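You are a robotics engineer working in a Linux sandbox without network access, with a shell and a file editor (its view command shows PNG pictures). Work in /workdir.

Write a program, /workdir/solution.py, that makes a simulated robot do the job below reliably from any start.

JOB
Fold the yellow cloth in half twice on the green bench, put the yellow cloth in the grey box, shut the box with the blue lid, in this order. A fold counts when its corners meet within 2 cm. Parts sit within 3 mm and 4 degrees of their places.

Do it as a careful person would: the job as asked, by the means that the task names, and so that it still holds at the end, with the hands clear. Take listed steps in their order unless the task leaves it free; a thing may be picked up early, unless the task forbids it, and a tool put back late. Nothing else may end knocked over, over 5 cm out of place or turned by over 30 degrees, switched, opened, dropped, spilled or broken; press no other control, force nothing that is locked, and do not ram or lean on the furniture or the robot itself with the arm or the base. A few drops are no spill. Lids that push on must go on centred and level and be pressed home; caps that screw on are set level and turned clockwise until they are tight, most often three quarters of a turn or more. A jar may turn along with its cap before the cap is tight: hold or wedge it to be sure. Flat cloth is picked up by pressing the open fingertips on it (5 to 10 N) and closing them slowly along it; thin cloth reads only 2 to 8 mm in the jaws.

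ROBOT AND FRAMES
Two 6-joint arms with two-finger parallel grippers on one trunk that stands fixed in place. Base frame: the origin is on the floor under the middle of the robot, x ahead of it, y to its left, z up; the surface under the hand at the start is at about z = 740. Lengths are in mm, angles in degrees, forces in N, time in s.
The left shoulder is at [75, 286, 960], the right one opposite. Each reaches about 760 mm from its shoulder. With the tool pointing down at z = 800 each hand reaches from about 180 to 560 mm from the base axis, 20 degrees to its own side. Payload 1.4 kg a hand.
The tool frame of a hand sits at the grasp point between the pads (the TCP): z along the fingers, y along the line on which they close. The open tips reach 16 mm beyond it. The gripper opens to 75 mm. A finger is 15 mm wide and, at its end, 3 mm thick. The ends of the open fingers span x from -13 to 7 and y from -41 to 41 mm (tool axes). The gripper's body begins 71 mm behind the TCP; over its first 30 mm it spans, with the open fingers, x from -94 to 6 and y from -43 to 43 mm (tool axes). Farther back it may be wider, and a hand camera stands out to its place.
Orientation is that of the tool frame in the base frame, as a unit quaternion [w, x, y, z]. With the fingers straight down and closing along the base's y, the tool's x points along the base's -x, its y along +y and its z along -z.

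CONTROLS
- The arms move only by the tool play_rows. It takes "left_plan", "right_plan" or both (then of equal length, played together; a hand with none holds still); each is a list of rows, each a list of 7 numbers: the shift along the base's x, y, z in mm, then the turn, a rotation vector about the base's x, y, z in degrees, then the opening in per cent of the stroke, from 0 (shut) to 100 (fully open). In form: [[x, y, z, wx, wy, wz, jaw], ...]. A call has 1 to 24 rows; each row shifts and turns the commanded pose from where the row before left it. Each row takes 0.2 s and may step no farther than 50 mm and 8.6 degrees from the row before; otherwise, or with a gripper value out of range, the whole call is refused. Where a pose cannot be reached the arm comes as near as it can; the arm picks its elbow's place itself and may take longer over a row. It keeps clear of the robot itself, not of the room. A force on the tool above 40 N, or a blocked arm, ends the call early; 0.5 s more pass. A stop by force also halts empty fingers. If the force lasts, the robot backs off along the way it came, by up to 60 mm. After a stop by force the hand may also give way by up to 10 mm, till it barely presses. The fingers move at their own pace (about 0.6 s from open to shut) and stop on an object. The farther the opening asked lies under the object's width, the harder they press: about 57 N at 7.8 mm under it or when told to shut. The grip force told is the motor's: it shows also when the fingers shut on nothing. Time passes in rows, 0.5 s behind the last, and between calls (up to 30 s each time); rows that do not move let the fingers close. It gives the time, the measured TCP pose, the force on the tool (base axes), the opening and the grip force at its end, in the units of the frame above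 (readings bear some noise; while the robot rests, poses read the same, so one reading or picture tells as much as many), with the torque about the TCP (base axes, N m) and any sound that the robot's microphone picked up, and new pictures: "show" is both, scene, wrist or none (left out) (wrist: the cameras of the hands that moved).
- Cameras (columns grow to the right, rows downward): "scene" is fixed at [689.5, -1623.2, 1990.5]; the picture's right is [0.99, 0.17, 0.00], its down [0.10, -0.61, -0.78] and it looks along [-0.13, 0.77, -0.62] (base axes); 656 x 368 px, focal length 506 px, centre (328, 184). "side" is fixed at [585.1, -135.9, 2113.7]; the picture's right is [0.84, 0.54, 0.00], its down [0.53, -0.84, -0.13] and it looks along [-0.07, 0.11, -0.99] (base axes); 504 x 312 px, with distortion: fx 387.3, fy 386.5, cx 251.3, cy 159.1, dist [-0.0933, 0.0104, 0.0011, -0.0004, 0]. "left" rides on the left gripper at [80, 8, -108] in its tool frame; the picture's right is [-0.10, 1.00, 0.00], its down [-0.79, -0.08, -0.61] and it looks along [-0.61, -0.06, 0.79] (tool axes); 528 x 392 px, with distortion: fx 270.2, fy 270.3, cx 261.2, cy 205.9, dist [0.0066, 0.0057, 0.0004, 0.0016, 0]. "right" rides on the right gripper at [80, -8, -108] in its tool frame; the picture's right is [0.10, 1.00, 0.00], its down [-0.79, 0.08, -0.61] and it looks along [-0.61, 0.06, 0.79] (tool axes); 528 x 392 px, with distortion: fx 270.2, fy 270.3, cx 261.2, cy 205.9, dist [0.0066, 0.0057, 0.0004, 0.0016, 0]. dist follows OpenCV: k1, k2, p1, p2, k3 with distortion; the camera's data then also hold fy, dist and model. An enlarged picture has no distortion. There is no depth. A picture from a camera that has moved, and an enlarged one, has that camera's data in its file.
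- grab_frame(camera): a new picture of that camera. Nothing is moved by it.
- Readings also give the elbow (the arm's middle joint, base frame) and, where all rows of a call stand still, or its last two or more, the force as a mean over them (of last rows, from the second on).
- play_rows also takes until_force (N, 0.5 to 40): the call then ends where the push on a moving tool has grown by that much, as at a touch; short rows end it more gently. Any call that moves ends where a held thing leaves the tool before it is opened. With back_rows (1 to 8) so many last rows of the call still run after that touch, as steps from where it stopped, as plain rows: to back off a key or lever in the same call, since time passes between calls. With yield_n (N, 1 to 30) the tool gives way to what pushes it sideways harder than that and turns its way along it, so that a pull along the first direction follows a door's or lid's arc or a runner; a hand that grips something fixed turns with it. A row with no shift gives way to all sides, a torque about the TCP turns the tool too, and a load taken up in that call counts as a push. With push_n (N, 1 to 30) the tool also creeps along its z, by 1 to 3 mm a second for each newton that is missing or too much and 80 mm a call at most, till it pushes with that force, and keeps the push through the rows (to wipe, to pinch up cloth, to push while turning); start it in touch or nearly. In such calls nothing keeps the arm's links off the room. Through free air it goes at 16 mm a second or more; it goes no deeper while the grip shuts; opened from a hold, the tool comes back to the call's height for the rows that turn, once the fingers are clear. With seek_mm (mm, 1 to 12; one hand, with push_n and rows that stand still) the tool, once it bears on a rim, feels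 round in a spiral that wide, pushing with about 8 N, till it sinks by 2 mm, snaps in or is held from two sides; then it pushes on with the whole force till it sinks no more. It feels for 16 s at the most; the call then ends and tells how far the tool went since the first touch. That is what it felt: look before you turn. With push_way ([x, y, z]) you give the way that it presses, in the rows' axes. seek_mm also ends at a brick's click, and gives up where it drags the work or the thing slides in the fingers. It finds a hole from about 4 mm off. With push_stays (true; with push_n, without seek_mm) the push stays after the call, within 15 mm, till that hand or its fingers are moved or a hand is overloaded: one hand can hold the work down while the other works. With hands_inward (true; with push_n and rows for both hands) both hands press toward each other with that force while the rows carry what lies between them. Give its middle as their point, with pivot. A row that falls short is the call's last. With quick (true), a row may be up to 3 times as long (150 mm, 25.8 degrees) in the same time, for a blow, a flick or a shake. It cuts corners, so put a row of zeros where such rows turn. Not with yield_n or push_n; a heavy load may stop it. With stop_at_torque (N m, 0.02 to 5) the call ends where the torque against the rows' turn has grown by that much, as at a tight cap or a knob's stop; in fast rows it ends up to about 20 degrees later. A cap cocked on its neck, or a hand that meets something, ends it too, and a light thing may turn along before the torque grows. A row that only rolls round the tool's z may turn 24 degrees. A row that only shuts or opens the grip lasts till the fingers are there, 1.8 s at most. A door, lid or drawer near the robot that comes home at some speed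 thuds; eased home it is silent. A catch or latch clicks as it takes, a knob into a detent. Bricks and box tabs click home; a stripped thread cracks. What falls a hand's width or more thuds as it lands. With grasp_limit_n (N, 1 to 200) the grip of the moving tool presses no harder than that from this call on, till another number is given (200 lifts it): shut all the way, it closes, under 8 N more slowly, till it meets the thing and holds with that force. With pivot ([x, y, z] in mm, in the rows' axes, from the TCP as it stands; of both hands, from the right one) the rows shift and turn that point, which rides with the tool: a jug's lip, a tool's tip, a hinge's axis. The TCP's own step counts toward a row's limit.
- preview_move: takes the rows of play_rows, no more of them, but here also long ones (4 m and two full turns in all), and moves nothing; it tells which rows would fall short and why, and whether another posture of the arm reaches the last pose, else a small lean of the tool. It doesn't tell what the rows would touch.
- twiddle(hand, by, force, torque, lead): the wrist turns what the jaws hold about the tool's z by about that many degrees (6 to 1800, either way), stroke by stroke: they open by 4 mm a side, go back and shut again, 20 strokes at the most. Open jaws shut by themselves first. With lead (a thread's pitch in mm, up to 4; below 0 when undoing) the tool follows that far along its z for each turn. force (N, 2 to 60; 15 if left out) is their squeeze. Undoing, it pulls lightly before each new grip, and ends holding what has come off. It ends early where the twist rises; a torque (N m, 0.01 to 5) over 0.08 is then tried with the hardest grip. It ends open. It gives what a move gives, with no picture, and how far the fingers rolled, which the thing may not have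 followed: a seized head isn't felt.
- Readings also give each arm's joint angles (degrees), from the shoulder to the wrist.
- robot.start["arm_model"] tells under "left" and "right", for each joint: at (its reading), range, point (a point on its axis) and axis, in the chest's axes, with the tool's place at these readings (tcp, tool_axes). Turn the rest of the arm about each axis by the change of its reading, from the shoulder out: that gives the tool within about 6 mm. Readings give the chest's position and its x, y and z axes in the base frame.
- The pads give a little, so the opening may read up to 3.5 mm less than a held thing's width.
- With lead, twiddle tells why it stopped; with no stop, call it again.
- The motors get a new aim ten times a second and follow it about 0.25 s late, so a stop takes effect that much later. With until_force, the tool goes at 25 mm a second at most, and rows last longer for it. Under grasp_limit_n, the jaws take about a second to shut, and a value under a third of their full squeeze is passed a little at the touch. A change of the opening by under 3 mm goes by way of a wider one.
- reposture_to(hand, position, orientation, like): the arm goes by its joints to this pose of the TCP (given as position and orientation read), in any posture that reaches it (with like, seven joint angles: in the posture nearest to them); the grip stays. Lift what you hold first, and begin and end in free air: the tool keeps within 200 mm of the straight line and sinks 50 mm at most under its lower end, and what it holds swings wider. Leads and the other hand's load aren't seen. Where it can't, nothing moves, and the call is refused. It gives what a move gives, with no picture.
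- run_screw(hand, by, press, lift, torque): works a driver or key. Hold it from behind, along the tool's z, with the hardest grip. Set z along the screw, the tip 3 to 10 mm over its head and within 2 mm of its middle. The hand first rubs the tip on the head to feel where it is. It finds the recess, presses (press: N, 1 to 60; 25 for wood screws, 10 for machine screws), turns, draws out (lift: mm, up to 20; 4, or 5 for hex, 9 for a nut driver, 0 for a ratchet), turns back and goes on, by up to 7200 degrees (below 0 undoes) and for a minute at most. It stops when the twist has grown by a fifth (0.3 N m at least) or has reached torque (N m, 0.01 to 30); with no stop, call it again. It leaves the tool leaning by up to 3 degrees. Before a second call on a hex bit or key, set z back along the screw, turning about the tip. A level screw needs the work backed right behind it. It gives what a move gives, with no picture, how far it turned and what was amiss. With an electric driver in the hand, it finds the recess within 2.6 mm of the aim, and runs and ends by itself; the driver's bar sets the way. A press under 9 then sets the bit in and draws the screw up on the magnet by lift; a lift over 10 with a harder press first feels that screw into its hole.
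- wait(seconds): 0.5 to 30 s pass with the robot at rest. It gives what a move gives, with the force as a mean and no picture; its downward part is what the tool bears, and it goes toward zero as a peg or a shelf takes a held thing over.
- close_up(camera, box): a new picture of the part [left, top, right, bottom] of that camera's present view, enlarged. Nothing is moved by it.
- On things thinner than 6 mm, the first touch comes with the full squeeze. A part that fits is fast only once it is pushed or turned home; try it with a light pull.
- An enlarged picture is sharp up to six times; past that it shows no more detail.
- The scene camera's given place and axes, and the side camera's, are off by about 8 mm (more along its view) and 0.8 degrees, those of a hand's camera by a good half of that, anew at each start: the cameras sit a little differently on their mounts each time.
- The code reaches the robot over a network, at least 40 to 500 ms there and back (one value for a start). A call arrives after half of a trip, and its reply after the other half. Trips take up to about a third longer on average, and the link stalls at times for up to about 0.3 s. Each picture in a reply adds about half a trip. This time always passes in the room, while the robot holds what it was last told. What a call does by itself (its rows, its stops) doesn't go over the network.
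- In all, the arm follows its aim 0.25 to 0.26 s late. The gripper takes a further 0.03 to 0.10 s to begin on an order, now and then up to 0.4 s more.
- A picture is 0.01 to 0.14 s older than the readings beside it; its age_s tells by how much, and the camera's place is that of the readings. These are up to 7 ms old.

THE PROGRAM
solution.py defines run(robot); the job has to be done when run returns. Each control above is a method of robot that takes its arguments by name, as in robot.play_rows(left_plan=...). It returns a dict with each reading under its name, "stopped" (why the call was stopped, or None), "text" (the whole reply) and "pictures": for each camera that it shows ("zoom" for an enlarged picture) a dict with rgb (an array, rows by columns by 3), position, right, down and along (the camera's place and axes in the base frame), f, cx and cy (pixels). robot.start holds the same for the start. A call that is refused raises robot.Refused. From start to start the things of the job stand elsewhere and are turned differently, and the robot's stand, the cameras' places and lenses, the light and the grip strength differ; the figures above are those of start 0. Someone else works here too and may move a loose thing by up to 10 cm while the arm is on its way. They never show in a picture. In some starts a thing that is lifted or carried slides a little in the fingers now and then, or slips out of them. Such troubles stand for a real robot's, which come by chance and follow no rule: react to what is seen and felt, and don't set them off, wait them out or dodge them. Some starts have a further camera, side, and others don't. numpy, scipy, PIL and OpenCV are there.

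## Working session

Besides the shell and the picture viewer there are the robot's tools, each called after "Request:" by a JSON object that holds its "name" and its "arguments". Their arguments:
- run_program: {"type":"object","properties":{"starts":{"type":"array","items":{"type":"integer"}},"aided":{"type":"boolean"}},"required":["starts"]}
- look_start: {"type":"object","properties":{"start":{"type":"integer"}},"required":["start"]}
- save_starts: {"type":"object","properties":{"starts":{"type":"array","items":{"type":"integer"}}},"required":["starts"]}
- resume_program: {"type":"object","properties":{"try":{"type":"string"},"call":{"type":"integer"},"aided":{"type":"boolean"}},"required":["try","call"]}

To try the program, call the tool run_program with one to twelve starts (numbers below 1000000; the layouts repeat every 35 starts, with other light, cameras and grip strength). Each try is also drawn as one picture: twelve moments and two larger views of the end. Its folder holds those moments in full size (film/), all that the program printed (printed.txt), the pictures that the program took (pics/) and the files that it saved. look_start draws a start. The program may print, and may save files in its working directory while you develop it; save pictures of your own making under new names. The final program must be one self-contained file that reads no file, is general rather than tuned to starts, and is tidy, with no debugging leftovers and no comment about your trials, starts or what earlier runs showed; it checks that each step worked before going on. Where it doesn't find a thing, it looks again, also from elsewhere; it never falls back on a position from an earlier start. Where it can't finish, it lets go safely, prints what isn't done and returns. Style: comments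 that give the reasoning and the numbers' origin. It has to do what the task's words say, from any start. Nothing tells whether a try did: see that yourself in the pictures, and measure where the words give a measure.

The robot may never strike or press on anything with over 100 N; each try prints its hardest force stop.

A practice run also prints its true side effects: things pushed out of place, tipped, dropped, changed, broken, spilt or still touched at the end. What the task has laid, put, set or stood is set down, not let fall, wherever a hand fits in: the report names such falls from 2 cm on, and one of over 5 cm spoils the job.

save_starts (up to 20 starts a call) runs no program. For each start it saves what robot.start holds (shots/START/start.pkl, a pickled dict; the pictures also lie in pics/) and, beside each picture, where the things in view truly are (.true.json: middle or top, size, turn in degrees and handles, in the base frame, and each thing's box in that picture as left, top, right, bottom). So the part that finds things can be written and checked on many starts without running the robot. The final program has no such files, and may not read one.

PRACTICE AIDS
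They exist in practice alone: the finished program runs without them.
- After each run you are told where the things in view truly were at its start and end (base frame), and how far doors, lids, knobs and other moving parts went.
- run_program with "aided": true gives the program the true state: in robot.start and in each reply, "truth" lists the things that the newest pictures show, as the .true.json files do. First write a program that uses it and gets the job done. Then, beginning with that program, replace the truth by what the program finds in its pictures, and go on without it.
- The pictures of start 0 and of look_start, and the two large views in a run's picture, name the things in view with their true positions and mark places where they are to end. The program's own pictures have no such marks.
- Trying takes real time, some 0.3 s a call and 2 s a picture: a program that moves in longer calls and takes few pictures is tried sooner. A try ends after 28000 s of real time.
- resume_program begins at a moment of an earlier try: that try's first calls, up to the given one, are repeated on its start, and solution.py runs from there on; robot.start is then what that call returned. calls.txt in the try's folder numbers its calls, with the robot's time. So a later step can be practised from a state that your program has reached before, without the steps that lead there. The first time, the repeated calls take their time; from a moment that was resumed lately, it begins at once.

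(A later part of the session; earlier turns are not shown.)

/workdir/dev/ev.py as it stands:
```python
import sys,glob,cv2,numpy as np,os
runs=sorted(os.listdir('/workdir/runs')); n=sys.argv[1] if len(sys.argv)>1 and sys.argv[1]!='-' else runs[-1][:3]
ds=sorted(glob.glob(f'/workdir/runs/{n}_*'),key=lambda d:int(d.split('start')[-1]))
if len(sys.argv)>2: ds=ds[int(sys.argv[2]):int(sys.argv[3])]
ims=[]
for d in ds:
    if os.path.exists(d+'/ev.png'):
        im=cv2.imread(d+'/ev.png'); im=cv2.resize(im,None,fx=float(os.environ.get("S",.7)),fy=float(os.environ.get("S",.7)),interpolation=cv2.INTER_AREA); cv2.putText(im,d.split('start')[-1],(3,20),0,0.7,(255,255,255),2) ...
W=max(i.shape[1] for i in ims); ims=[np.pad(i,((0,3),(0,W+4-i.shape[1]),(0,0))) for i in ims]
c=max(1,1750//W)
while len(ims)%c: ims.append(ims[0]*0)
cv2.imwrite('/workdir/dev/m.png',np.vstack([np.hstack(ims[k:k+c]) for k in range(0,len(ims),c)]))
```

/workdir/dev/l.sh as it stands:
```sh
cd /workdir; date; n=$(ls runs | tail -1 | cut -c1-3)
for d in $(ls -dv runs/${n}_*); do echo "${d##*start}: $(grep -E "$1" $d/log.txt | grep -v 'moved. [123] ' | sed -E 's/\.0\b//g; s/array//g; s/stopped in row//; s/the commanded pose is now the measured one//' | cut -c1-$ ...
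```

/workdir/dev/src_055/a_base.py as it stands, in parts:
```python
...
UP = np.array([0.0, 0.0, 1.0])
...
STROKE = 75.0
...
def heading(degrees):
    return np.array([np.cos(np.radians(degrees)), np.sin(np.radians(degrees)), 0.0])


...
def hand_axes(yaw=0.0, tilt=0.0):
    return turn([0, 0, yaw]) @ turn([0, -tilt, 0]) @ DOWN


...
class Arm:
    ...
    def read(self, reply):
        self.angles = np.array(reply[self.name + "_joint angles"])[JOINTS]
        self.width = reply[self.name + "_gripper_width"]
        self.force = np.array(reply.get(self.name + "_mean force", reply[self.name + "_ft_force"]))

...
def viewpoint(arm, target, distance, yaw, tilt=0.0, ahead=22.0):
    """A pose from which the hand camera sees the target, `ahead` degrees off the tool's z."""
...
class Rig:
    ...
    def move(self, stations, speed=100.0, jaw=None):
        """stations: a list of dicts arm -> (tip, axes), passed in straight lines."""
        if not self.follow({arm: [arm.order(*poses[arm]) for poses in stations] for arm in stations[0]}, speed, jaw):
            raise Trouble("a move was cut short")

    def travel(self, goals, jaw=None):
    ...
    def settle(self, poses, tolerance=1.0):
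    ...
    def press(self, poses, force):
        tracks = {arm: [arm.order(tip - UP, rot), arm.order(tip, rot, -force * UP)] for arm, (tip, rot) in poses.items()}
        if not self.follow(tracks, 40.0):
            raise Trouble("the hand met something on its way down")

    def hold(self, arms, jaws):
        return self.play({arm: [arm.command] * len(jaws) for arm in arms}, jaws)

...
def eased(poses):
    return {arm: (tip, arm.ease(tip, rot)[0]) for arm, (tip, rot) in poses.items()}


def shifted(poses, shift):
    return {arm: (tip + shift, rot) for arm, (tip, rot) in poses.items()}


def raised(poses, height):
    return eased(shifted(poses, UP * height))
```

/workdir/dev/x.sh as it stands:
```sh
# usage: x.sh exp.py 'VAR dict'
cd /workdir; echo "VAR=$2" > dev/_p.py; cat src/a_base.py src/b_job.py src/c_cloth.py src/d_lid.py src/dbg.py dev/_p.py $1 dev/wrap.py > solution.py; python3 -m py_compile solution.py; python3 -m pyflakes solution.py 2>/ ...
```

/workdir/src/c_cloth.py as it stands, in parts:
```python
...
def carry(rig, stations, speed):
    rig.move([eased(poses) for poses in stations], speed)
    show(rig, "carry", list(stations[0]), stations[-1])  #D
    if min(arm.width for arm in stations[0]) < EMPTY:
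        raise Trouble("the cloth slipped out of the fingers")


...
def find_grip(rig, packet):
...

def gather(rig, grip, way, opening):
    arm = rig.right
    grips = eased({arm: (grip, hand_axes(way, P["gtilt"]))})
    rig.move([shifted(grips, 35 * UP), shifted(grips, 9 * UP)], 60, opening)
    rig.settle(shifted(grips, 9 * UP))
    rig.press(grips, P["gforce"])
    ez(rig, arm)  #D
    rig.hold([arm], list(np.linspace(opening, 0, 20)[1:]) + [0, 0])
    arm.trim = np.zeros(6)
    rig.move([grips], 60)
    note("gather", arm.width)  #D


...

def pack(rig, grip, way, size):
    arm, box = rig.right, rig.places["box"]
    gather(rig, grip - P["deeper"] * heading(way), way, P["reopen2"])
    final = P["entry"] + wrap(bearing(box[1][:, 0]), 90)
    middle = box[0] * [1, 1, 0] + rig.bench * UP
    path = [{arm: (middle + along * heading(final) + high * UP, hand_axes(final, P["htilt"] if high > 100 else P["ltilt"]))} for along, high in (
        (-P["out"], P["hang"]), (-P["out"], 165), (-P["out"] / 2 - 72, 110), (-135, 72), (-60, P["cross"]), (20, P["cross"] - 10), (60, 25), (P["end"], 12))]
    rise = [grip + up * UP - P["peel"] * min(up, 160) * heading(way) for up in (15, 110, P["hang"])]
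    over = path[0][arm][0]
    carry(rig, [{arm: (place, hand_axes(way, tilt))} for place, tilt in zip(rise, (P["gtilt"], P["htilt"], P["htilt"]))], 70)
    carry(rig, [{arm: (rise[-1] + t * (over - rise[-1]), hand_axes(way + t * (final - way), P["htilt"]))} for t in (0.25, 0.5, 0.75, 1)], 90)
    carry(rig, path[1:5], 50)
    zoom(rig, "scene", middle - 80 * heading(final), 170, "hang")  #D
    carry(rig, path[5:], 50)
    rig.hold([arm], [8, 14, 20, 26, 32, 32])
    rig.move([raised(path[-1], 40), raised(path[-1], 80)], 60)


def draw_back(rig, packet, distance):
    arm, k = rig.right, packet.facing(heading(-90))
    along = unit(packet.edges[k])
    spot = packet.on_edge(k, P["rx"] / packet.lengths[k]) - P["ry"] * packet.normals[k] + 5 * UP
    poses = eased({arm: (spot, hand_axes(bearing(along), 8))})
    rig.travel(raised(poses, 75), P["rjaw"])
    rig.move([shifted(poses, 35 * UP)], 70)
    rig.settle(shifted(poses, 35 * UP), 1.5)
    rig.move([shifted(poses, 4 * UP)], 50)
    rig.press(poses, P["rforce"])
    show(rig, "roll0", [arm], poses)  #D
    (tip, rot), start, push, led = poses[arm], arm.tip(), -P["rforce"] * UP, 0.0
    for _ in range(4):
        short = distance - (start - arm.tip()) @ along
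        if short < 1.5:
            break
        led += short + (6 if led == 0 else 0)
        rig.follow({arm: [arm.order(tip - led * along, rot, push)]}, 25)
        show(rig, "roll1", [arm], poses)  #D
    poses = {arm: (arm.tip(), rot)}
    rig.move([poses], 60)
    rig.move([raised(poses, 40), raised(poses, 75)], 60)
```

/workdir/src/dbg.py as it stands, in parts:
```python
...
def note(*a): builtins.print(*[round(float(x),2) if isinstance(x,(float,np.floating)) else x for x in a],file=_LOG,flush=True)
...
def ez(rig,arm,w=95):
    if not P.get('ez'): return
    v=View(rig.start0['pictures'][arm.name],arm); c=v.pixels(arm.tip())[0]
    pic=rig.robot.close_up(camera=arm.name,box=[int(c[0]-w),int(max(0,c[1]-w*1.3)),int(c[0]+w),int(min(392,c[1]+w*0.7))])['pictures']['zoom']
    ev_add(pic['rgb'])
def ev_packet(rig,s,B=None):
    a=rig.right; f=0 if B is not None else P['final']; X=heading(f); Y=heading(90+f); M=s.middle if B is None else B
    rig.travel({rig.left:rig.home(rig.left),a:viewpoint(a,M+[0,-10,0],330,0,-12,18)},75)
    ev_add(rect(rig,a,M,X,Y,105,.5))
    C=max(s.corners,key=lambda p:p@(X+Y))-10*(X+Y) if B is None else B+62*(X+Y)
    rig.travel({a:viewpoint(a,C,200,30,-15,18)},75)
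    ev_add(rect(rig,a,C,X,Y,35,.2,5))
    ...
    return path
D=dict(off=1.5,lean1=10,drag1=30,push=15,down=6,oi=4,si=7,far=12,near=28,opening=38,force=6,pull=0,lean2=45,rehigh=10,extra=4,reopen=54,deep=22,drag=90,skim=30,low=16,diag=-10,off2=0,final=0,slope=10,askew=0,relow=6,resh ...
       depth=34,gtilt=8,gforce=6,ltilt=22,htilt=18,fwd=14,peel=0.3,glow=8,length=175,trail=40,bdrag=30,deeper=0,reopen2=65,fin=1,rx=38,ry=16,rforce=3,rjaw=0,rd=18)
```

View /workdir/dev/m.png

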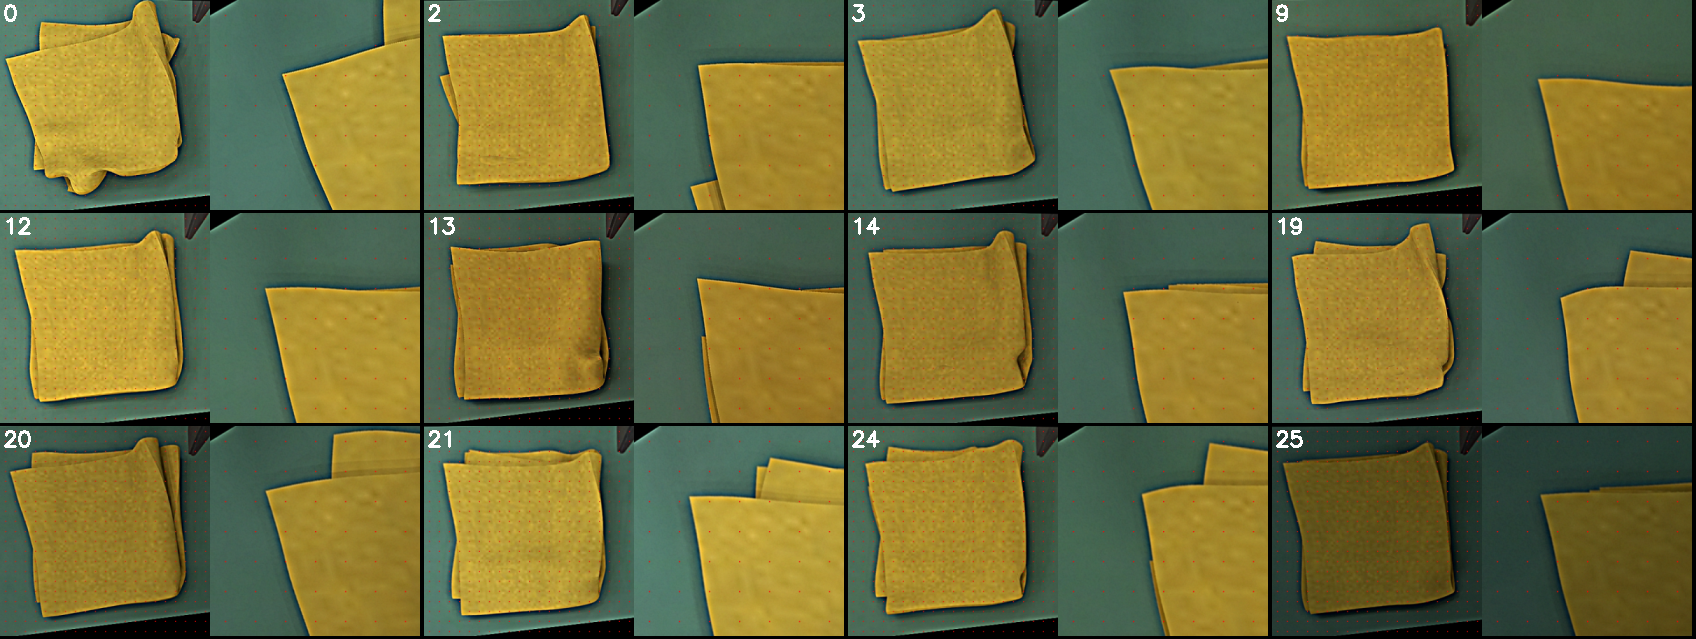

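```bash
cd /workdir && python3 - <<'E'
s=open('src/c_cloth.py').read()
s=s[:s.index("def gather(")]+'''def shut_on(rig, grips, opening):
    arm = rig.right
    rig.hold([arm], list(np.linspace(opening, 0, 20)[1:]) + [0, 0])
    arm.trim = np.zeros(6)
    rig.move([grips], 60)
    note("gather", arm.width)  #D


def gather(rig, grip, way, opening):
    arm = rig.right
    grips = eased({arm: (grip, hand_axes(way, P["gtilt"]))})
    rig.move([shifted(grips, 35 * UP), shifted(grips, 9 * UP)], 60, opening)
    rig.settle(shifted(grips, 9 * UP))
    rig.press(grips, P["gforce"])
    ez(rig, arm)  #D
    shut_on(rig, grips, opening)
    return grips


def square_up(rig, packet):
    arm = rig.right
    grip, way = find_grip(rig, packet)
    grips = gather(rig, grip, way, STROKE)
    for step in P["steps"]:
        rig.hold([arm], [15, 30, 45, 60, STROKE, STROKE])
        grip = grip - step * heading(way)
        if P["slide"]:
            grips = shifted(grips, -step * heading(way))
            rig.move([shifted(grips, 2 * UP)], 30)
            rig.settle(shifted(grips, 2 * UP))
            rig.press(grips, P["gforce"])
            ez(rig, arm)  #D
            shut_on(rig, grips, STROKE)
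        else:
            rig.move([shifted(grips, 25 * UP)], 60)
            grips = gather(rig, grip, way, STROKE)
    poses = {arm: (grip, hand_axes(way, P["gtilt"]))}
    if P["wiggle"]:
        carry(rig, [shifted(poses, up * UP + out * heading(way)) for up, out in ((15, 0), (P["wiggle"], -0.25 * P["wiggle"]), (15, 10), (6, 20))], 60)
        grip = grip + 20 * heading(way)
        poses = shifted(poses, 20 * heading(way))
    rig.hold([arm], [8, 16, 24, 32, 40, 40])
    rig.move([raised(poses, 40), raised(poses, 80)], 60)
    return grip, way


'''+s[s.index("def pack("):s.index("def draw_back(")].rstrip()+"\n"
s=s.replace('(60, 25), (P["end"], 12))]','(P["end"] - 27, 25), (P["end"], 12))]')
open('src/c_cloth.py','w').write(s)
s=open('src/dbg.py').read()
s=s.replace("rx=38,ry=16,rforce=3,rjaw=0,rd=18","steps=(12,),slide=0").replace("reshift=-3","reshift=8").replace("reopen2=65","reopen2=75").replace("end=87","end=78")
s=s.replace("C=max(s.corners,key=lambda p:p@(X+Y))-10*(X+Y) if B is None else B+62*(X+Y)\n    rig.travel({a:viewpoint(a,C,200,30,-15,18)},75)","C=max(s.corners,key=lambda p:p@(X+Y))-10*(X+Y) if B is None else B+68*(X-Y)\n    rig.travel({a:viewpoint(a,C,200,30 if B is None else -30,-15,18)},75)")
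open('src/dbg.py','w').write(s)
E
bash dev/x.sh dev/f1.py "{'all':dict(spike=1),9:dict(slide=1),13:dict(slide=1,steps=(16,)),15:dict(slide=1,steps=(10,10)),2:dict(slide=1,wiggle=60),12:dict(slide=1,steps=(10,10),wiggle=60),24:dict(),0:dict(steps=(16,)),3:dict(steps=(10,10)),19:dict(wiggle=60),20:dict(steps=(10,10),wiggle=60)}"
```

```text
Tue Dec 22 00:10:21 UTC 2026
```

Request:
{"name": "run_program", "arguments": {"starts": [9,13,15,2,12,24,0,3,19,20], "aided": true}}

```text
start 9: the program ran to its end; ended at 236 s after 132 calls; force stops 0; side effects: none; picture: runs/064_start9/film.png
truly, at the start (base frame, mm): yellow cloth middle [396.0, -46.0, 741.0]; green bench top [549.0, 0.0, 740.0], turned -90.0 degrees; box top [400.0, -320.0, 744.0], turned -90.0 degrees; blue lid middle [459.0, 301.0, 758.0], turned -161.0 degrees; grey box middle [400.0, -320.0, 762.0], turned -90.0 degrees
truly, at the end (base frame, mm): yellow cloth middle [406.0, -322.0, 754.0]; green bench top [549.0, 0.0, 740.0], turned -90.0 degrees; box top [400.0, -320.0, 744.0], turned -90.0 degrees; blue lid middle [459.0, 301.0, 758.0], turned -161.0 degrees; grey box middle [400.0, -320.0, 762.0], turned -90.0 degrees

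start 13: the program ran to its end; ended at 240 s after 132 calls; force stops 0; side effects: none; picture: runs/064_start13/film.png
truly, at the start (base frame, mm): yellow cloth middle [426.0, -17.0, 741.0]; green bench top [599.0, 0.0, 740.0], turned -90.0 degrees; box top [450.0, -320.0, 744.0], turned -90.0 degrees; blue lid middle [504.0, 355.0, 758.0], turned 124.0 degrees; grey box middle [450.0, -320.0, 762.0], turned -90.0 degrees
truly, at the end (base frame, mm): yellow cloth middle [452.0, -327.0, 759.0]; green bench top [599.0, 0.0, 740.0], turned -90.0 degrees; box top [450.0, -320.0, 744.0], turned -90.0 degrees; blue lid middle [504.0, 355.0, 758.0], turned 124.0 degrees; grey box middle [450.0, -320.0, 762.0], turned -90.0 degrees

start 15: the program ran to its end; ended at 285 s after 140 calls; force stops 0; side effects: none; picture: runs/064_start15/film.png
truly, at the start (base frame, mm): yellow cloth middle [434.0, -15.0, 741.0]; green bench top [599.0, 0.0, 740.0], turned -90.0 degrees; box top [450.0, -320.0, 744.0], turned -90.0 degrees; blue lid middle [448.0, 346.0, 758.0], turned -45.0 degrees; grey box middle [450.0, -320.0, 762.0], turned -90.0 degrees
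truly, at the end (base frame, mm): yellow cloth middle [478.0, -320.0, 760.0]; green bench top [599.0, 0.0, 740.0], turned -90.0 degrees; box top [450.0, -320.0, 744.0], turned -90.0 degrees; blue lid middle [448.0, 346.0, 758.0], turned -45.0 degrees; grey box middle [450.0, -320.0, 762.0], turned -90.0 degrees

start 2: the program ran to its end; ended at 238 s after 130 calls; force stops 0; side effects: none; picture: runs/064_start2/film.png
truly, at the start (base frame, mm): yellow cloth middle [447.0, -26.0, 741.0]; green bench top [549.0, -50.0, 740.0], turned -90.0 degrees; box top [400.0, -370.0, 744.0], turned -90.0 degrees; blue lid middle [412.0, 326.0, 758.0], turned -103.0 degrees; grey box middle [400.0, -370.0, 762.0], turned -90.0 degrees
truly, at the end (base frame, mm): yellow cloth middle [392.0, -373.0, 753.0]; green bench top [549.0, -50.0, 740.0], turned -90.0 degrees; box top [400.0, -370.0, 744.0], turned -90.0 degrees; blue lid middle [412.0, 326.0, 758.0], turned -103.0 degrees; grey box middle [400.0, -370.0, 762.0], turned -90.0 degrees

start 12: the program ran to its end; ended at 277 s after 156 calls; force stops 0; side effects: none; picture: runs/064_start12/film.png
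truly, at the start (base frame, mm): yellow cloth middle [458.0, -19.0, 741.0]; green bench top [599.0, 0.0, 740.0], turned -90.0 degrees; box top [450.0, -320.0, 744.0], turned -90.0 degrees; blue lid middle [472.0, 371.0, 758.0], turned 111.0 degrees; grey box middle [450.0, -320.0, 762.0], turned -90.0 degrees
truly, at the end (base frame, mm): yellow cloth middle [463.0, -326.0, 766.0]; green bench top [599.0, 0.0, 740.0], turned -90.0 degrees; box top [450.0, -320.0, 744.0], turned -90.0 degrees; blue lid middle [472.0, 371.0, 758.0], turned 111.0 degrees; grey box middle [450.0, -320.0, 762.0], turned -90.0 degrees

start 24: the program ran to its end; ended at 303 s after 129 calls; force stops 0; side effects: none; picture: runs/064_start24/film.png
truly, at the start (base frame, mm): yellow cloth middle [454.0, -19.0, 741.0]; green bench top [599.0, 0.0, 740.0], turned -90.0 degrees; box top [450.0, -320.0, 744.0], turned -90.0 degrees; blue lid middle [629.0, 313.0, 758.0], turned -155.0 degrees; grey box middle [450.0, -320.0, 762.0], turned -90.0 degrees
truly, at the end (base frame, mm): yellow cloth middle [458.0, -320.0, 758.0]; green bench top [599.0, 0.0, 740.0], turned -90.0 degrees; box top [450.0, -320.0, 744.0], turned -90.0 degrees; blue lid middle [629.0, 313.0, 758.0], turned -155.0 degrees; grey box middle [450.0, -320.0, 762.0], turned -90.0 degrees

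start 0: the program ran to its end; ended at 249 s after 128 calls; force stops 0; side effects: none; picture: runs/064_start0/film.png
truly, at the start (base frame, mm): yellow cloth middle [379.0, -26.0, 741.0]; green bench top [549.0, 0.0, 740.0], turned -90.0 degrees; box top [400.0, -320.0, 744.0], turned -90.0 degrees; blue lid middle [392.0, 344.0, 758.0], turned -119.0 degrees; grey box middle [400.0, -320.0, 762.0], turned -90.0 degrees
truly, at the end (base frame, mm): yellow cloth middle [399.0, -329.0, 760.0]; green bench top [549.0, 0.0, 740.0], turned -90.0 degrees; box top [400.0, -320.0, 744.0], turned -90.0 degrees; blue lid middle [392.0, 344.0, 758.0], turned -119.0 degrees; grey box middle [400.0, -320.0, 762.0], turned -90.0 degrees

start 3: the program ran to its end; ended at 273 s after 138 calls; force stops 0; side effects: none; picture: runs/064_start3/film.png
truly, at the start (base frame, mm): yellow cloth middle [392.0, 21.0, 741.0]; green bench top [549.0, 0.0, 740.0], turned -90.0 degrees; box top [400.0, -320.0, 744.0], turned -90.0 degrees; blue lid middle [432.0, 356.0, 758.0], turned 54.0 degrees; grey box middle [400.0, -320.0, 762.0], turned -90.0 degrees
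truly, at the end (base frame, mm): yellow cloth middle [416.0, -329.0, 761.0]; green bench top [549.0, 0.0, 740.0], turned -90.0 degrees; box top [400.0, -320.0, 744.0], turned -90.0 degrees; blue lid middle [432.0, 356.0, 758.0], turned 54.0 degrees; grey box middle [400.0, -320.0, 762.0], turned -90.0 degrees

start 19: the program ran to its end; ended at 240 s after 126 calls; force stops 0; side effects: none; picture: runs/064_start19/film.png
truly, at the start (base frame, mm): yellow cloth middle [464.0, -10.0, 741.0]; green bench top [649.0, -50.0, 740.0], turned -90.0 degrees; box top [500.0, -370.0, 744.0], turned -90.0 degrees; blue lid middle [498.0, 382.0, 758.0], turned -126.0 degrees; grey box middle [500.0, -370.0, 762.0], turned -90.0 degrees
truly, at the end (base frame, mm): yellow cloth middle [502.0, -368.0, 758.0]; green bench top [649.0, -50.0, 740.0], turned -90.0 degrees; box top [500.0, -370.0, 744.0], turned -90.0 degrees; blue lid middle [498.0, 382.0, 758.0], turned -126.0 degrees; grey box middle [500.0, -370.0, 762.0], turned -90.0 degrees

start 20: the program ran to its end; ended at 296 s after 139 calls; force stops 0; side effects: none; picture: runs/064_start20/film.png
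truly, at the start (base frame, mm): yellow cloth middle [449.0, 33.0, 741.0]; green bench top [549.0, 0.0, 740.0], turned -90.0 degrees; box top [400.0, -320.0, 744.0], turned -90.0 degrees; blue lid middle [538.0, 372.0, 758.0], turned 163.0 degrees; grey box middle [400.0, -320.0, 762.0], turned -90.0 degrees
truly, at the end (base frame, mm): yellow cloth middle [391.0, -329.0, 755.0]; green bench top [549.0, 0.0, 740.0], turned -90.0 degrees; box top [400.0, -320.0, 744.0], turned -90.0 degrees; blue lid middle [538.0, 372.0, 758.0], turned 163.0 degrees; grey box middle [400.0, -320.0, 762.0], turned -90.0 degrees
```

```bash
cd /workdir && W=62 bash dev/l.sh 'VAR|TROUBLE|regrip |gather|moved.*box'; S=.8 python3 dev/ev.py
```

```text
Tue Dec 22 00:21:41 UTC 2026
0: VAR {'steps': (16,)}|regrip [125, 119] 3.8 1.6|gather 2.8|gather 6.1|gather 6.6|
2: VAR {'slide': 1, 'wiggle': 60}|regrip [126, 116] 5.4 2.1|gather 3.9|gather 6.1|gather 5.8|
3: VAR {'steps': (10, 10)}|regrip [136, 121] 3.2 3.4|gather 3|gather 5.5|gather 6.7|gather 7.3|
9: VAR {'slide': 1}|regrip [128, 121] 4.3 1.8|gather 3.8|gather 5.8|gather 6.1|
12: VAR {'slide': 1, 'steps': (10, 10), 'wiggle': 60}|TROUBLE the fingers did not get both layers|regrip [135, 119] 3.7 1.6|gather 2.6|gather 5.3|gather 6.7|gather 6.3|
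13: VAR {'slide': 1, 'steps': (16,)}|regrip [126, 121] 4.2 1.8|gather 3.9|gather 6.6|gather 6.4|
15: VAR {'slide': 1, 'steps': (10, 10)}|regrip [123, 120] 4.3 1.7|gather 4.2|gather 6.3|gather 6.6|gather 6.6|
19: VAR {'wiggle': 60}|regrip [125, 118] 4 1.7|gather 4.2|gather 6.5|gather 5.3|
20: VAR {'steps': (10, 10), 'wiggle': 60}|regrip [144, 120] 2.8 2.2|gather 2.9|gather 4|gather 5.5|gather 5.5|
24: VAR {}|regrip [136, 121] 3.4 1.9|gather 2.8|gather 6.3|gather 6.4|
```

View /workdir/dev/m.png

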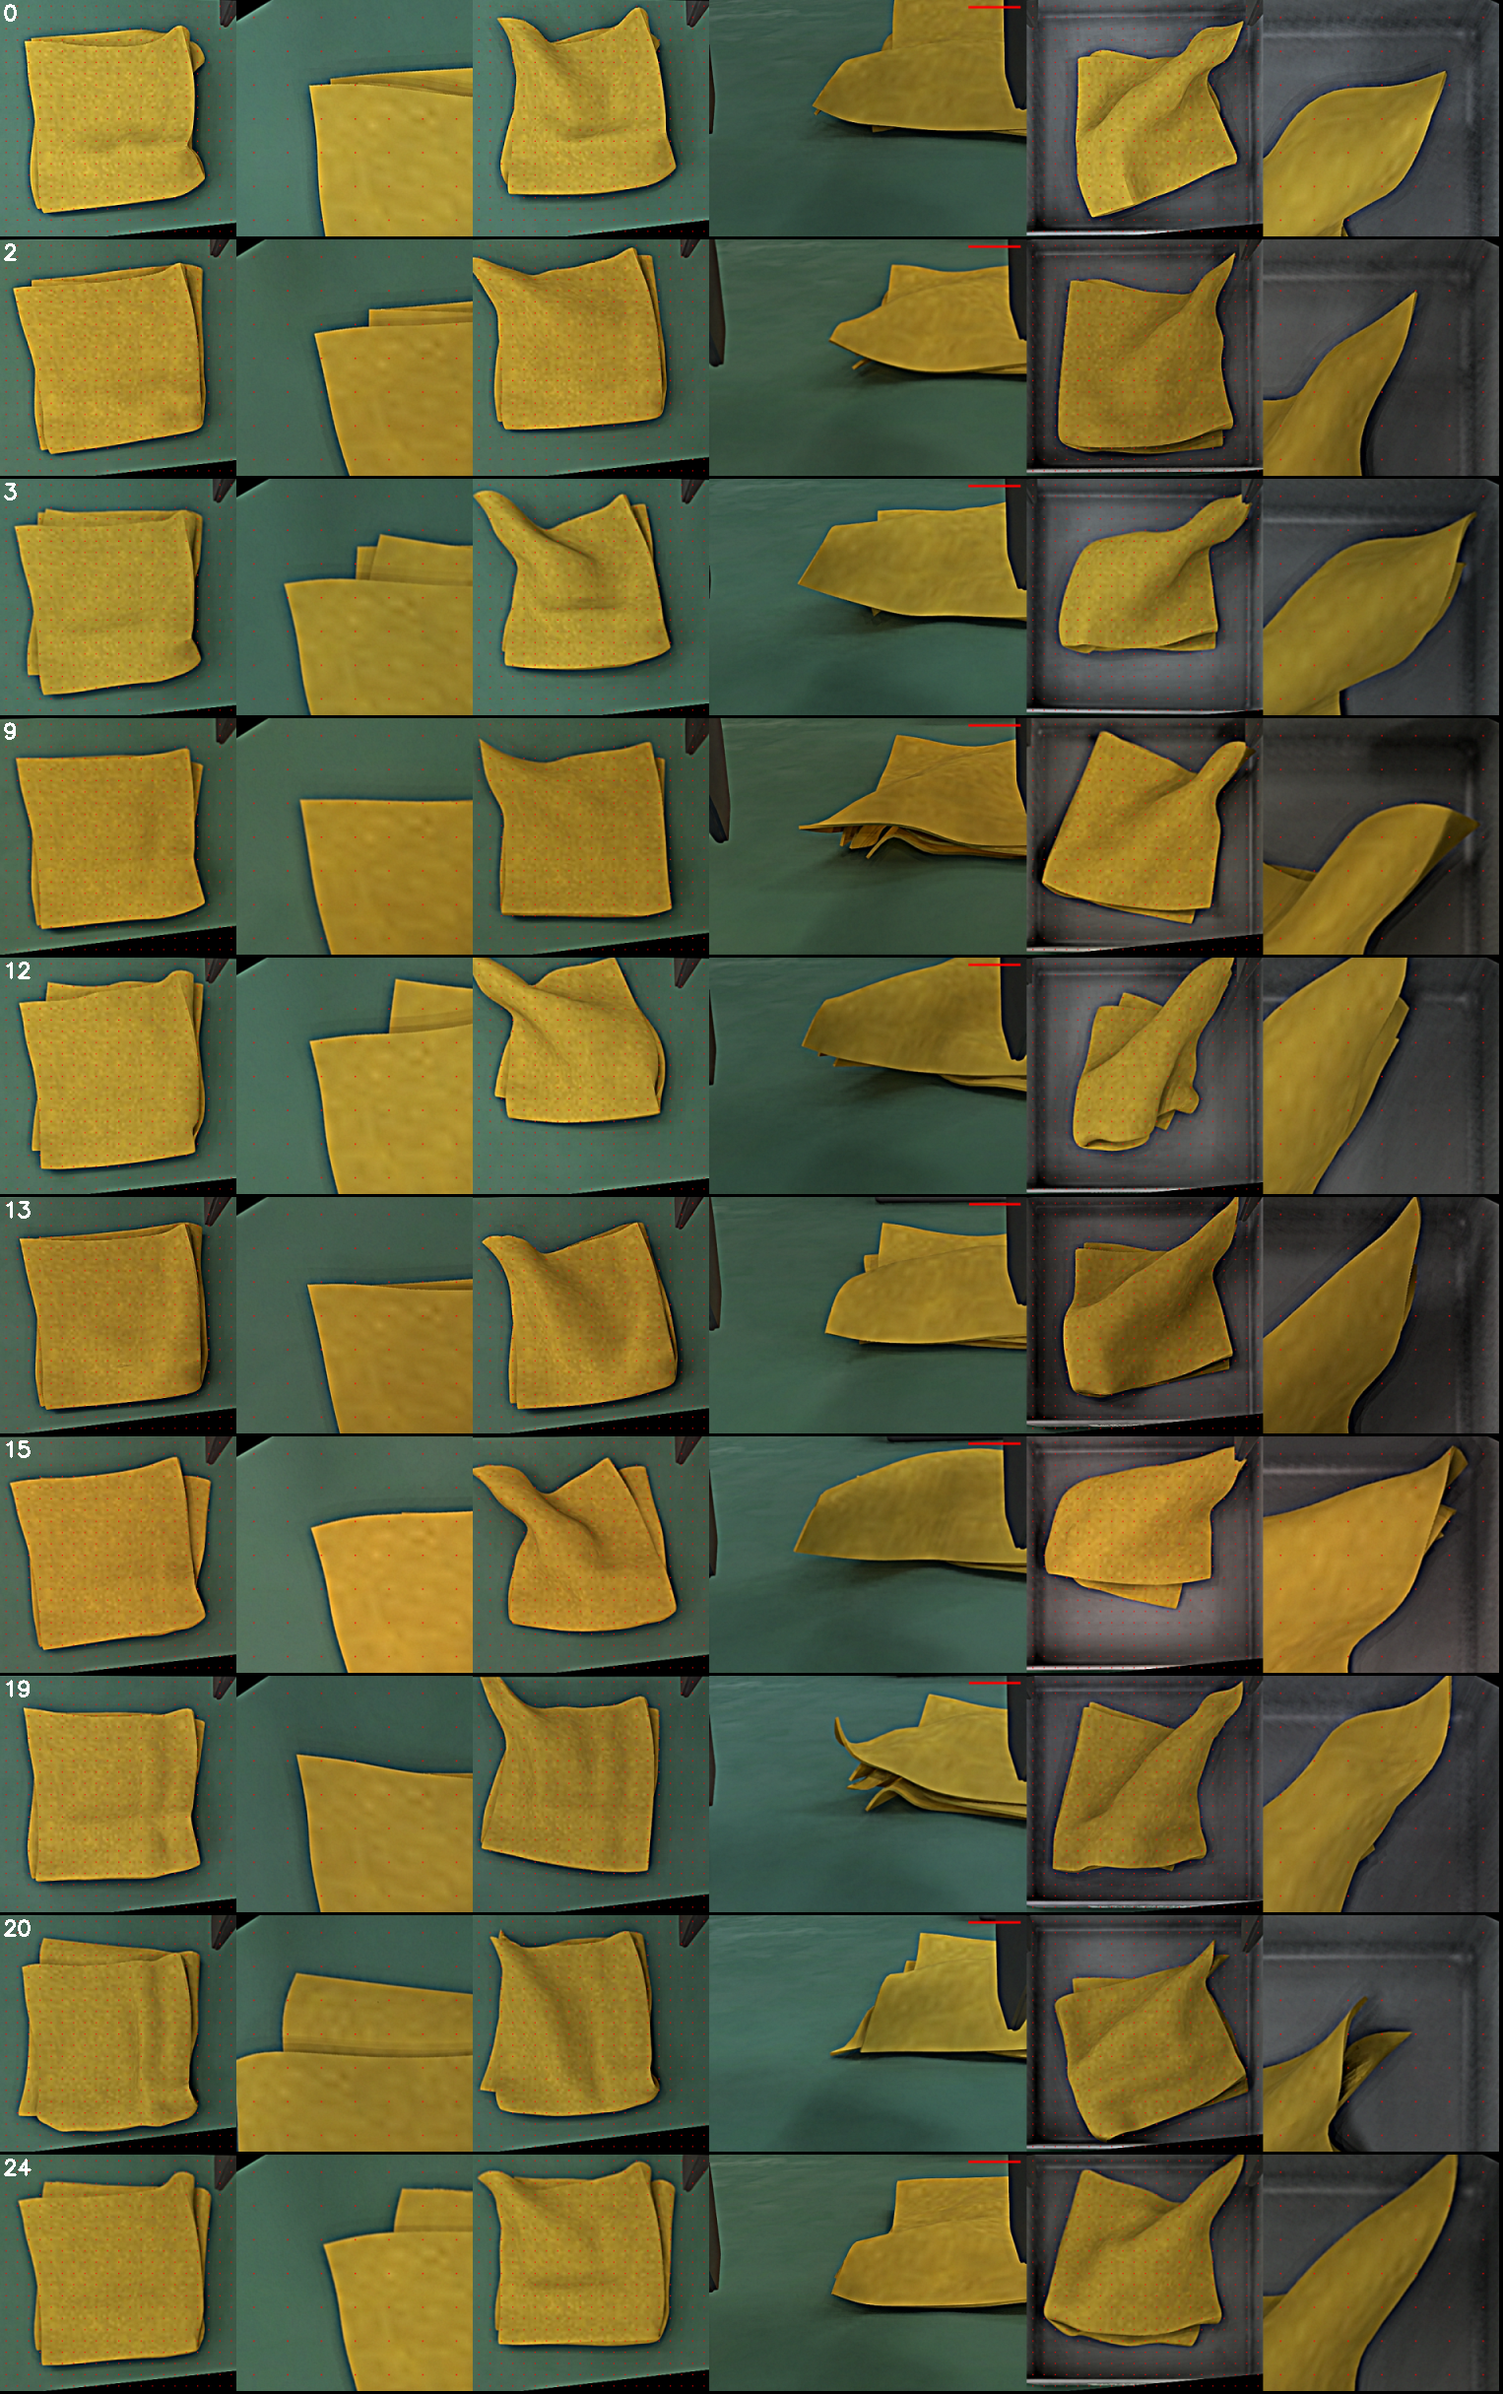

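```bash
cd /workdir && for f in e9 e10 e11 e12 e13 e14; do echo "== $f"; cut -c1-210 dev/$f.py | head -36; done
```

```text
== e9
def run(robot):
    rig,kw=resume(robot); L,R=rig.arms
    S=Sheet(kw['C'],kw['bows']); k=S.facing(heading(0)); n=S.normals[k]; yaw=bearing(n)+90
    w=50; bite=40; tilt=10
    P=S.on_edge(k)-n*(bite-w/2)+3*UP
    G={R:(P,hand_axes(yaw,tilt))}
    rig.travel({L:viewpoint(L,P+[-30,0,50],380,-20,30),**raised(G,80)},jaw=w); snap(rig,R,'hover'); snap(rig,L,'hover')
    pinch(rig,G,w,6); snap(rig,R,'shut'); snap(rig,L,'shut')
    at=lambda p,y=yaw:eased({R:(np.array(p,float),hand_axes(y,tilt))})
    rig.move(at(P+[-15,0,50]),70); snap(rig,L,'l50')
    rig.move(at(P+[-60,0,150]),70); show(rig,'lift',[R]); snap(rig,R,'lift'); snap(rig,L,'lift'); zoom(rig,'scene',P+[-60,0,90],150,'lift')
    B=np.array([450,-370,744.]); drop=128
    rig.move(at(P+[-60,0,205]),70)
    rig.move(at(B+[-76,0,205],90),100); snap(rig,R,'over')
    end=B+[56,0,0]
    rig.move(at(end+[-drop-8,0,drop+12],90),60); snap(rig,R,'in')
    rig.move({R:[at(end+[-drop+5,0,drop-12],90)[R],at(end+[-drop/2,0,drop/2],90)[R]]},50); snap(rig,R,'half'); zoom(rig,'scene',B,160,'half')
    rig.move(at(end+[0,0,14],90),50); snap(rig,R,'laid'); show(rig,'laid',[R])
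    rig.hold([R],[5,10,16,16])
    rig.move(at(end+[0,0,110],90),60); snap(rig,R,'up')
    rig.travel({R:viewpoint(R,B,300,0)},jaw=75); snap(rig,R,'end')
    rig.travel({R:(np.array([280,-200,950.]),hand_axes())})
    checkpoint(rig,'in')
    zoom(rig,'side',B,130,'end');zoom(rig,'scene',B,130,'end')
== e10
def run(robot):
    rig,kw=resume(robot); L,R=rig.arms
    sheet=Sheet(*kw['sheet']); loose=kw['loose']; fold=SECOND
    middle,angle,span=fold_line(sheet,fold,loose); tilts=pinch_tilts(rig,fold,middle,angle,span,4)
    rig.travel(raised(pair(rig, middle, angle, span + 30, tilts), 100), fold.opening)
    views=[rig.look(a) for a in rig.arms]
    sheet = trace_sheet(views, rig.bench, fold.thickness, sheet.corners)
    middle, angle, span = fold_line(sheet, fold, loose)
    grips=pair(rig,middle,angle,span,tilts); arms=rig.arms
    for a in arms: closeup(rig,a,grips[a][0]*[1,1,0]+UP*rig.bench,'edge')
    rig.move([raised(grips, 60), shifted(grips, 7 * UP)], 80, 50)
    rig.settle(shifted(grips, 7 * UP))
    rig.press(grips,7)
    for a in arms: tipzoom(rig,a,'press')
    for js in ([45,40,35],[30,25,20],[15,10],[5,0,0,0]):
        rig.hold(arms,js); show(rig,'c',arms,grips)
        for a in arms: tipzoom(rig,a,f'w{js[-1]}')
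    rig.move([grips,shifted(grips,30*UP)],60)
    for a in arms: tipzoom(rig,a,'up')
== e11
def run(robot):
    rig=Rig(robot); begin(rig); L,R=rig.arms
    def txt(r): return [k for k in r['text'].split('\n') if not re.match("(left|right|chest|time)[_ ][a-z_ ]*:", k)], {k:v for k,v in r.items() if k not in('text','pictures','truth') and not k.startswith(('left
    rig.travel({L:(np.array([400,250,860.]),hand_axes()),R:(np.array([400,-250,860.]),hand_axes())})
    show(rig,'a')
    # preview of body limit
    def prev(tracks):
        plans={}
        for arm,tr in tracks.items():
            c=arm.command; rows=[]
            for p in tr:
                p=(p[0]-p[1]@TIP,p[1])
                rows.append([*(p[0]-c[0]).tolist(),*turn_vector(p[1]@c[1].T).tolist(),50.]); c=p
            plans[arm.name+'_plan']=rows
        return robot.preview_move(**plans)
    first=True
    for z in (755,860):
      for yaw,tilt in ((0,0),(0,15),(0,30),(0,50),(-45,15),(-45,35),(-90,15),(45,15)):
        out=[]
        for y in (0,100):
            xs=np.arange(400,170,-10.)
            r=prev({L:[(np.array([x,y,z]),hand_axes(yaw,tilt)) for x in xs]})
            if first: note(txt(r)); first=False
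            m=re.search(r'row (\d+)[^;\n]*',r['text']); out.append((xs[int(m.group(1))-1],m.group(0)[:60]) if m else None)
        note(z,yaw,tilt,out)
    note(txt(prev({L:[(np.array([400,100,860.]),hand_axes())],R:[(np.array([400,-100,860.]),hand_axes())]})))
    note(txt(prev({L:[(np.array([400,y,860.]),hand_axes()) for y in range(120,20,-10)],R:[(np.array([400,-y,860.]),hand_axes()) for y in range(120,20,-10)]})))
    # out of reach semantics
    r=robot.play_rows(left_plan=[[0,-25,0,0,0,0,100]]*9,right_plan=[[0,25,0,0,0,0,100]]*9); note(txt(r),r['left_position'],r['right_position'])
    r=robot.play_rows(left_plan=[[0,25,0,0,0,0,100]]*9,right_plan=[[0,-25,0,0,0,0,100]]*9); note(txt(r),r['left_position'],r['right_position'])
    r=robot.play_rows(left_plan=[[-25,0,0,0,0,0,100]]*8); note(txt(r),r['left_position'],r['right_position'])
    r=robot.play_rows(left_plan=[[25,0,0,0,0,0,100]]*8); note(txt(r),r['left_position'],r['right_position'])
    r=robot.reposture_to(hand='left',position=[400,250,880],orientation=[0,0,1,0]); note(txt(r),r['left_position'],r['time_s'])
    r=robot.play_rows(left_plan=[[0,0,0,0,0,0,100]]*2); note(txt(r),r['left_position'],r['right_position'])
== e12
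VAR={1:{},2:dict(bite=25,opening=40),12:dict(bite=45,opening=60),15:dict(sweep=0),20:dict(lean=12),24:dict(bite=20,opening=32,lean=10)}
def run(robot):
    rig=Rig(robot); begin(rig); L,R=rig.arms
    sheet=survey(rig); size=sheet.lengths.mean()
    loose=fold_cloth(rig,sheet,FIRST,AHEAD,size)
    sheet=inspect(rig,10.0); corner_views(rig,sheet,1,loose)
    checkpoint(rig,'s1',sheet=(sheet.corners,sheet.bows),loose=loose,size=size)
    loose=fold_cloth(rig,sheet,SECOND,loose,size)
    sheet=inspect(rig,10.0); corner_views(rig,sheet,2,loose)
    checkpoint(rig,'s2',sheet=(sheet.corners,sheet.bows),loose=loose,size=size)
    SCOOP.update(VAR[which(robot)]); note('VAR',SCOOP); pack(rig,sheet,loose,size); box_view(rig)
    checkpoint(rig,'in')
== e13
# opening, force, open_inset | 4 layers: opening, force
VAR={1:(38,15,22,75,7),2:(38,25,22,75,15),12:(50,15,22,75,25),13:(50,25,22,50,25),14:(38,7,22,50,15),15:(38,15,14,60,20),20:(32,25,22,75,11),24:(44,20,22,40,25)}
def run(robot):
    global SECOND
    rig=Rig(robot); begin(rig); L,R=rig.arms
    V=VAR[which(robot)]; note('VAR',V)
    SECOND=SECOND._replace(opening=V[0],force=V[1],open_inset=V[2])
    sheet=survey(rig); size=sheet.lengths.mean(); note('bows',[sheet.bows[sheet.facing(w)] for w in (AHEAD,-AHEAD,heading(90),heading(-90))])
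    loose=fold_cloth(rig,sheet,FIRST,AHEAD,size)
    sheet=inspect(rig,10.0)
    k=sheet.facing(loose); a=L if loose[1]>0 else R; P=sheet.on_edge(k)
    view_from(rig,{a:viewpoint(a,P,300,-45*a.side,-5,14), rig.arms[a is L]:rig.home(rig.arms[a is L])}); closeup(rig,a,sheet.middle,'Xstrip',half=175,step=.6)
    sheet=inspect(rig,10.0)
    checkpoint(rig,'s1',sheet=(sheet.corners,sheet.bows),loose=loose,size=size)
    loose=fold_cloth(rig,sheet,SECOND,loose,size)
    sheet=inspect(rig,10.0); corner_views(rig,sheet,2,loose)
    checkpoint(rig,'s2',sheet=(sheet.corners,sheet.bows),loose=loose,size=size)
    g={R:(sheet.middle+3*UP,hand_axes(0,5))}
    rig.travel(raised(g,100),V[3]); rig.move([shifted(g,12*UP)],80); rig.settle(shifted(g,12*UP)); rig.press(g,V[4]); show(rig,'press',[R],g)
    rig.hold([R], list(np.linspace(V[3], 0, 2 + int(V[3] / 6))[1:]) + [0, 0]); show(rig,'shut',[R],g)
    rig.move([g,shifted(g,60*UP)],60); show(rig,'shut up',[R],g); snap(rig,R,'X4')
== e14
# per round: opening, bite, force, tilt, (lean,sweep) left, (lean,sweep) right
VAR={1:[(35,25,8,10,(2,1),(2,0)),(50,40,8,10,(2,1),(2,0))],
     2:[(35,25,16,10,(2,1),(2,0)),(50,40,16,10,(2,1),(2,0))],
     12:[(35,25,16,10,(5,1),(5,0)),(50,40,16,10,(5,1),(5,0))],
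     13:[(25,17,12,10,(3,1),(3,0)),(70,60,16,10,(2,1),(2,0))],
     14:[(35,25,12,0,(3,1),(3,0)),(45,25,12,0,(3,1),(3,0))],
     15:[(35,25,12,25,(3,1),(3,0)),(45,25,12,25,(3,1),(3,0))]}
def run(robot):
    global strip_site
    rig=Rig(robot); begin(rig); L,R=rig.arms
    V=VAR[which(robot)]
    strip_site=lambda rig,size:(np.array([410.,0,rig.bench]),0)
    sheet=survey(rig); size=sheet.lengths.mean()
    loose=fold_cloth(rig,sheet,FIRST,AHEAD,size)
    for n,(opening,bite,force,tilt,*own) in enumerate(V):
        sheet=inspect(rig,10.0); note('VAR',V[n])
        if n==0: checkpoint(rig,'s1',sheet=(sheet.corners,sheet.bows),loose=loose,size=size)
        G={}; W={}
        for a,(lean,sw) in zip(rig.arms,own):
            k=sheet.facing(heading(90*a.side)); out=sheet.normals[k]; share=(0.15,0.4)[n]
            P=sheet.on_edge(k,share if a is L else 1-share)
            G[a]=(P-out*(bite-opening/2)+UP, turn(lean*np.cross(UP,out))@hand_axes(bearing(out)-90*a.side,tilt)); W[a]=(out,sw)
        rig.travel(raised(G,70),opening); rig.move([shifted(G,8*UP)],80); rig.settle(shifted(G,8*UP)); rig.press(G,force); show(rig,'press',None,G)
        jaws=list(np.linspace(opening,0,2+int(opening/6))[1:])+[0,0]
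        at=lambda a,j:G[a][0]-W[a][0]*W[a][1]*(opening-j)/2
        rig.play({a:[a.order(at(a,j),G[a][1],-force*UP) for j in jaws] for a in G},jaws)
        H={a:(at(a,0),G[a][1]) for a in G}; show(rig,'shut',None,H)
        up={a:(t+40*UP-10*W[a][0],r) for a,(t,r) in H.items()}
        rig.move([H,up],50); show(rig,'shut up',None,up)
        for a in G: tipzoom(rig,a,'X',90)
        dn={a:(t+8*UP+(bite-10)*W[a][0],turn(30*np.cross(UP,W[a][0]))@r) for a,(t,r) in H.items()}
        rig.move([eased(dn)],50); release(rig,dn)
    inspect(rig,10.0)
```

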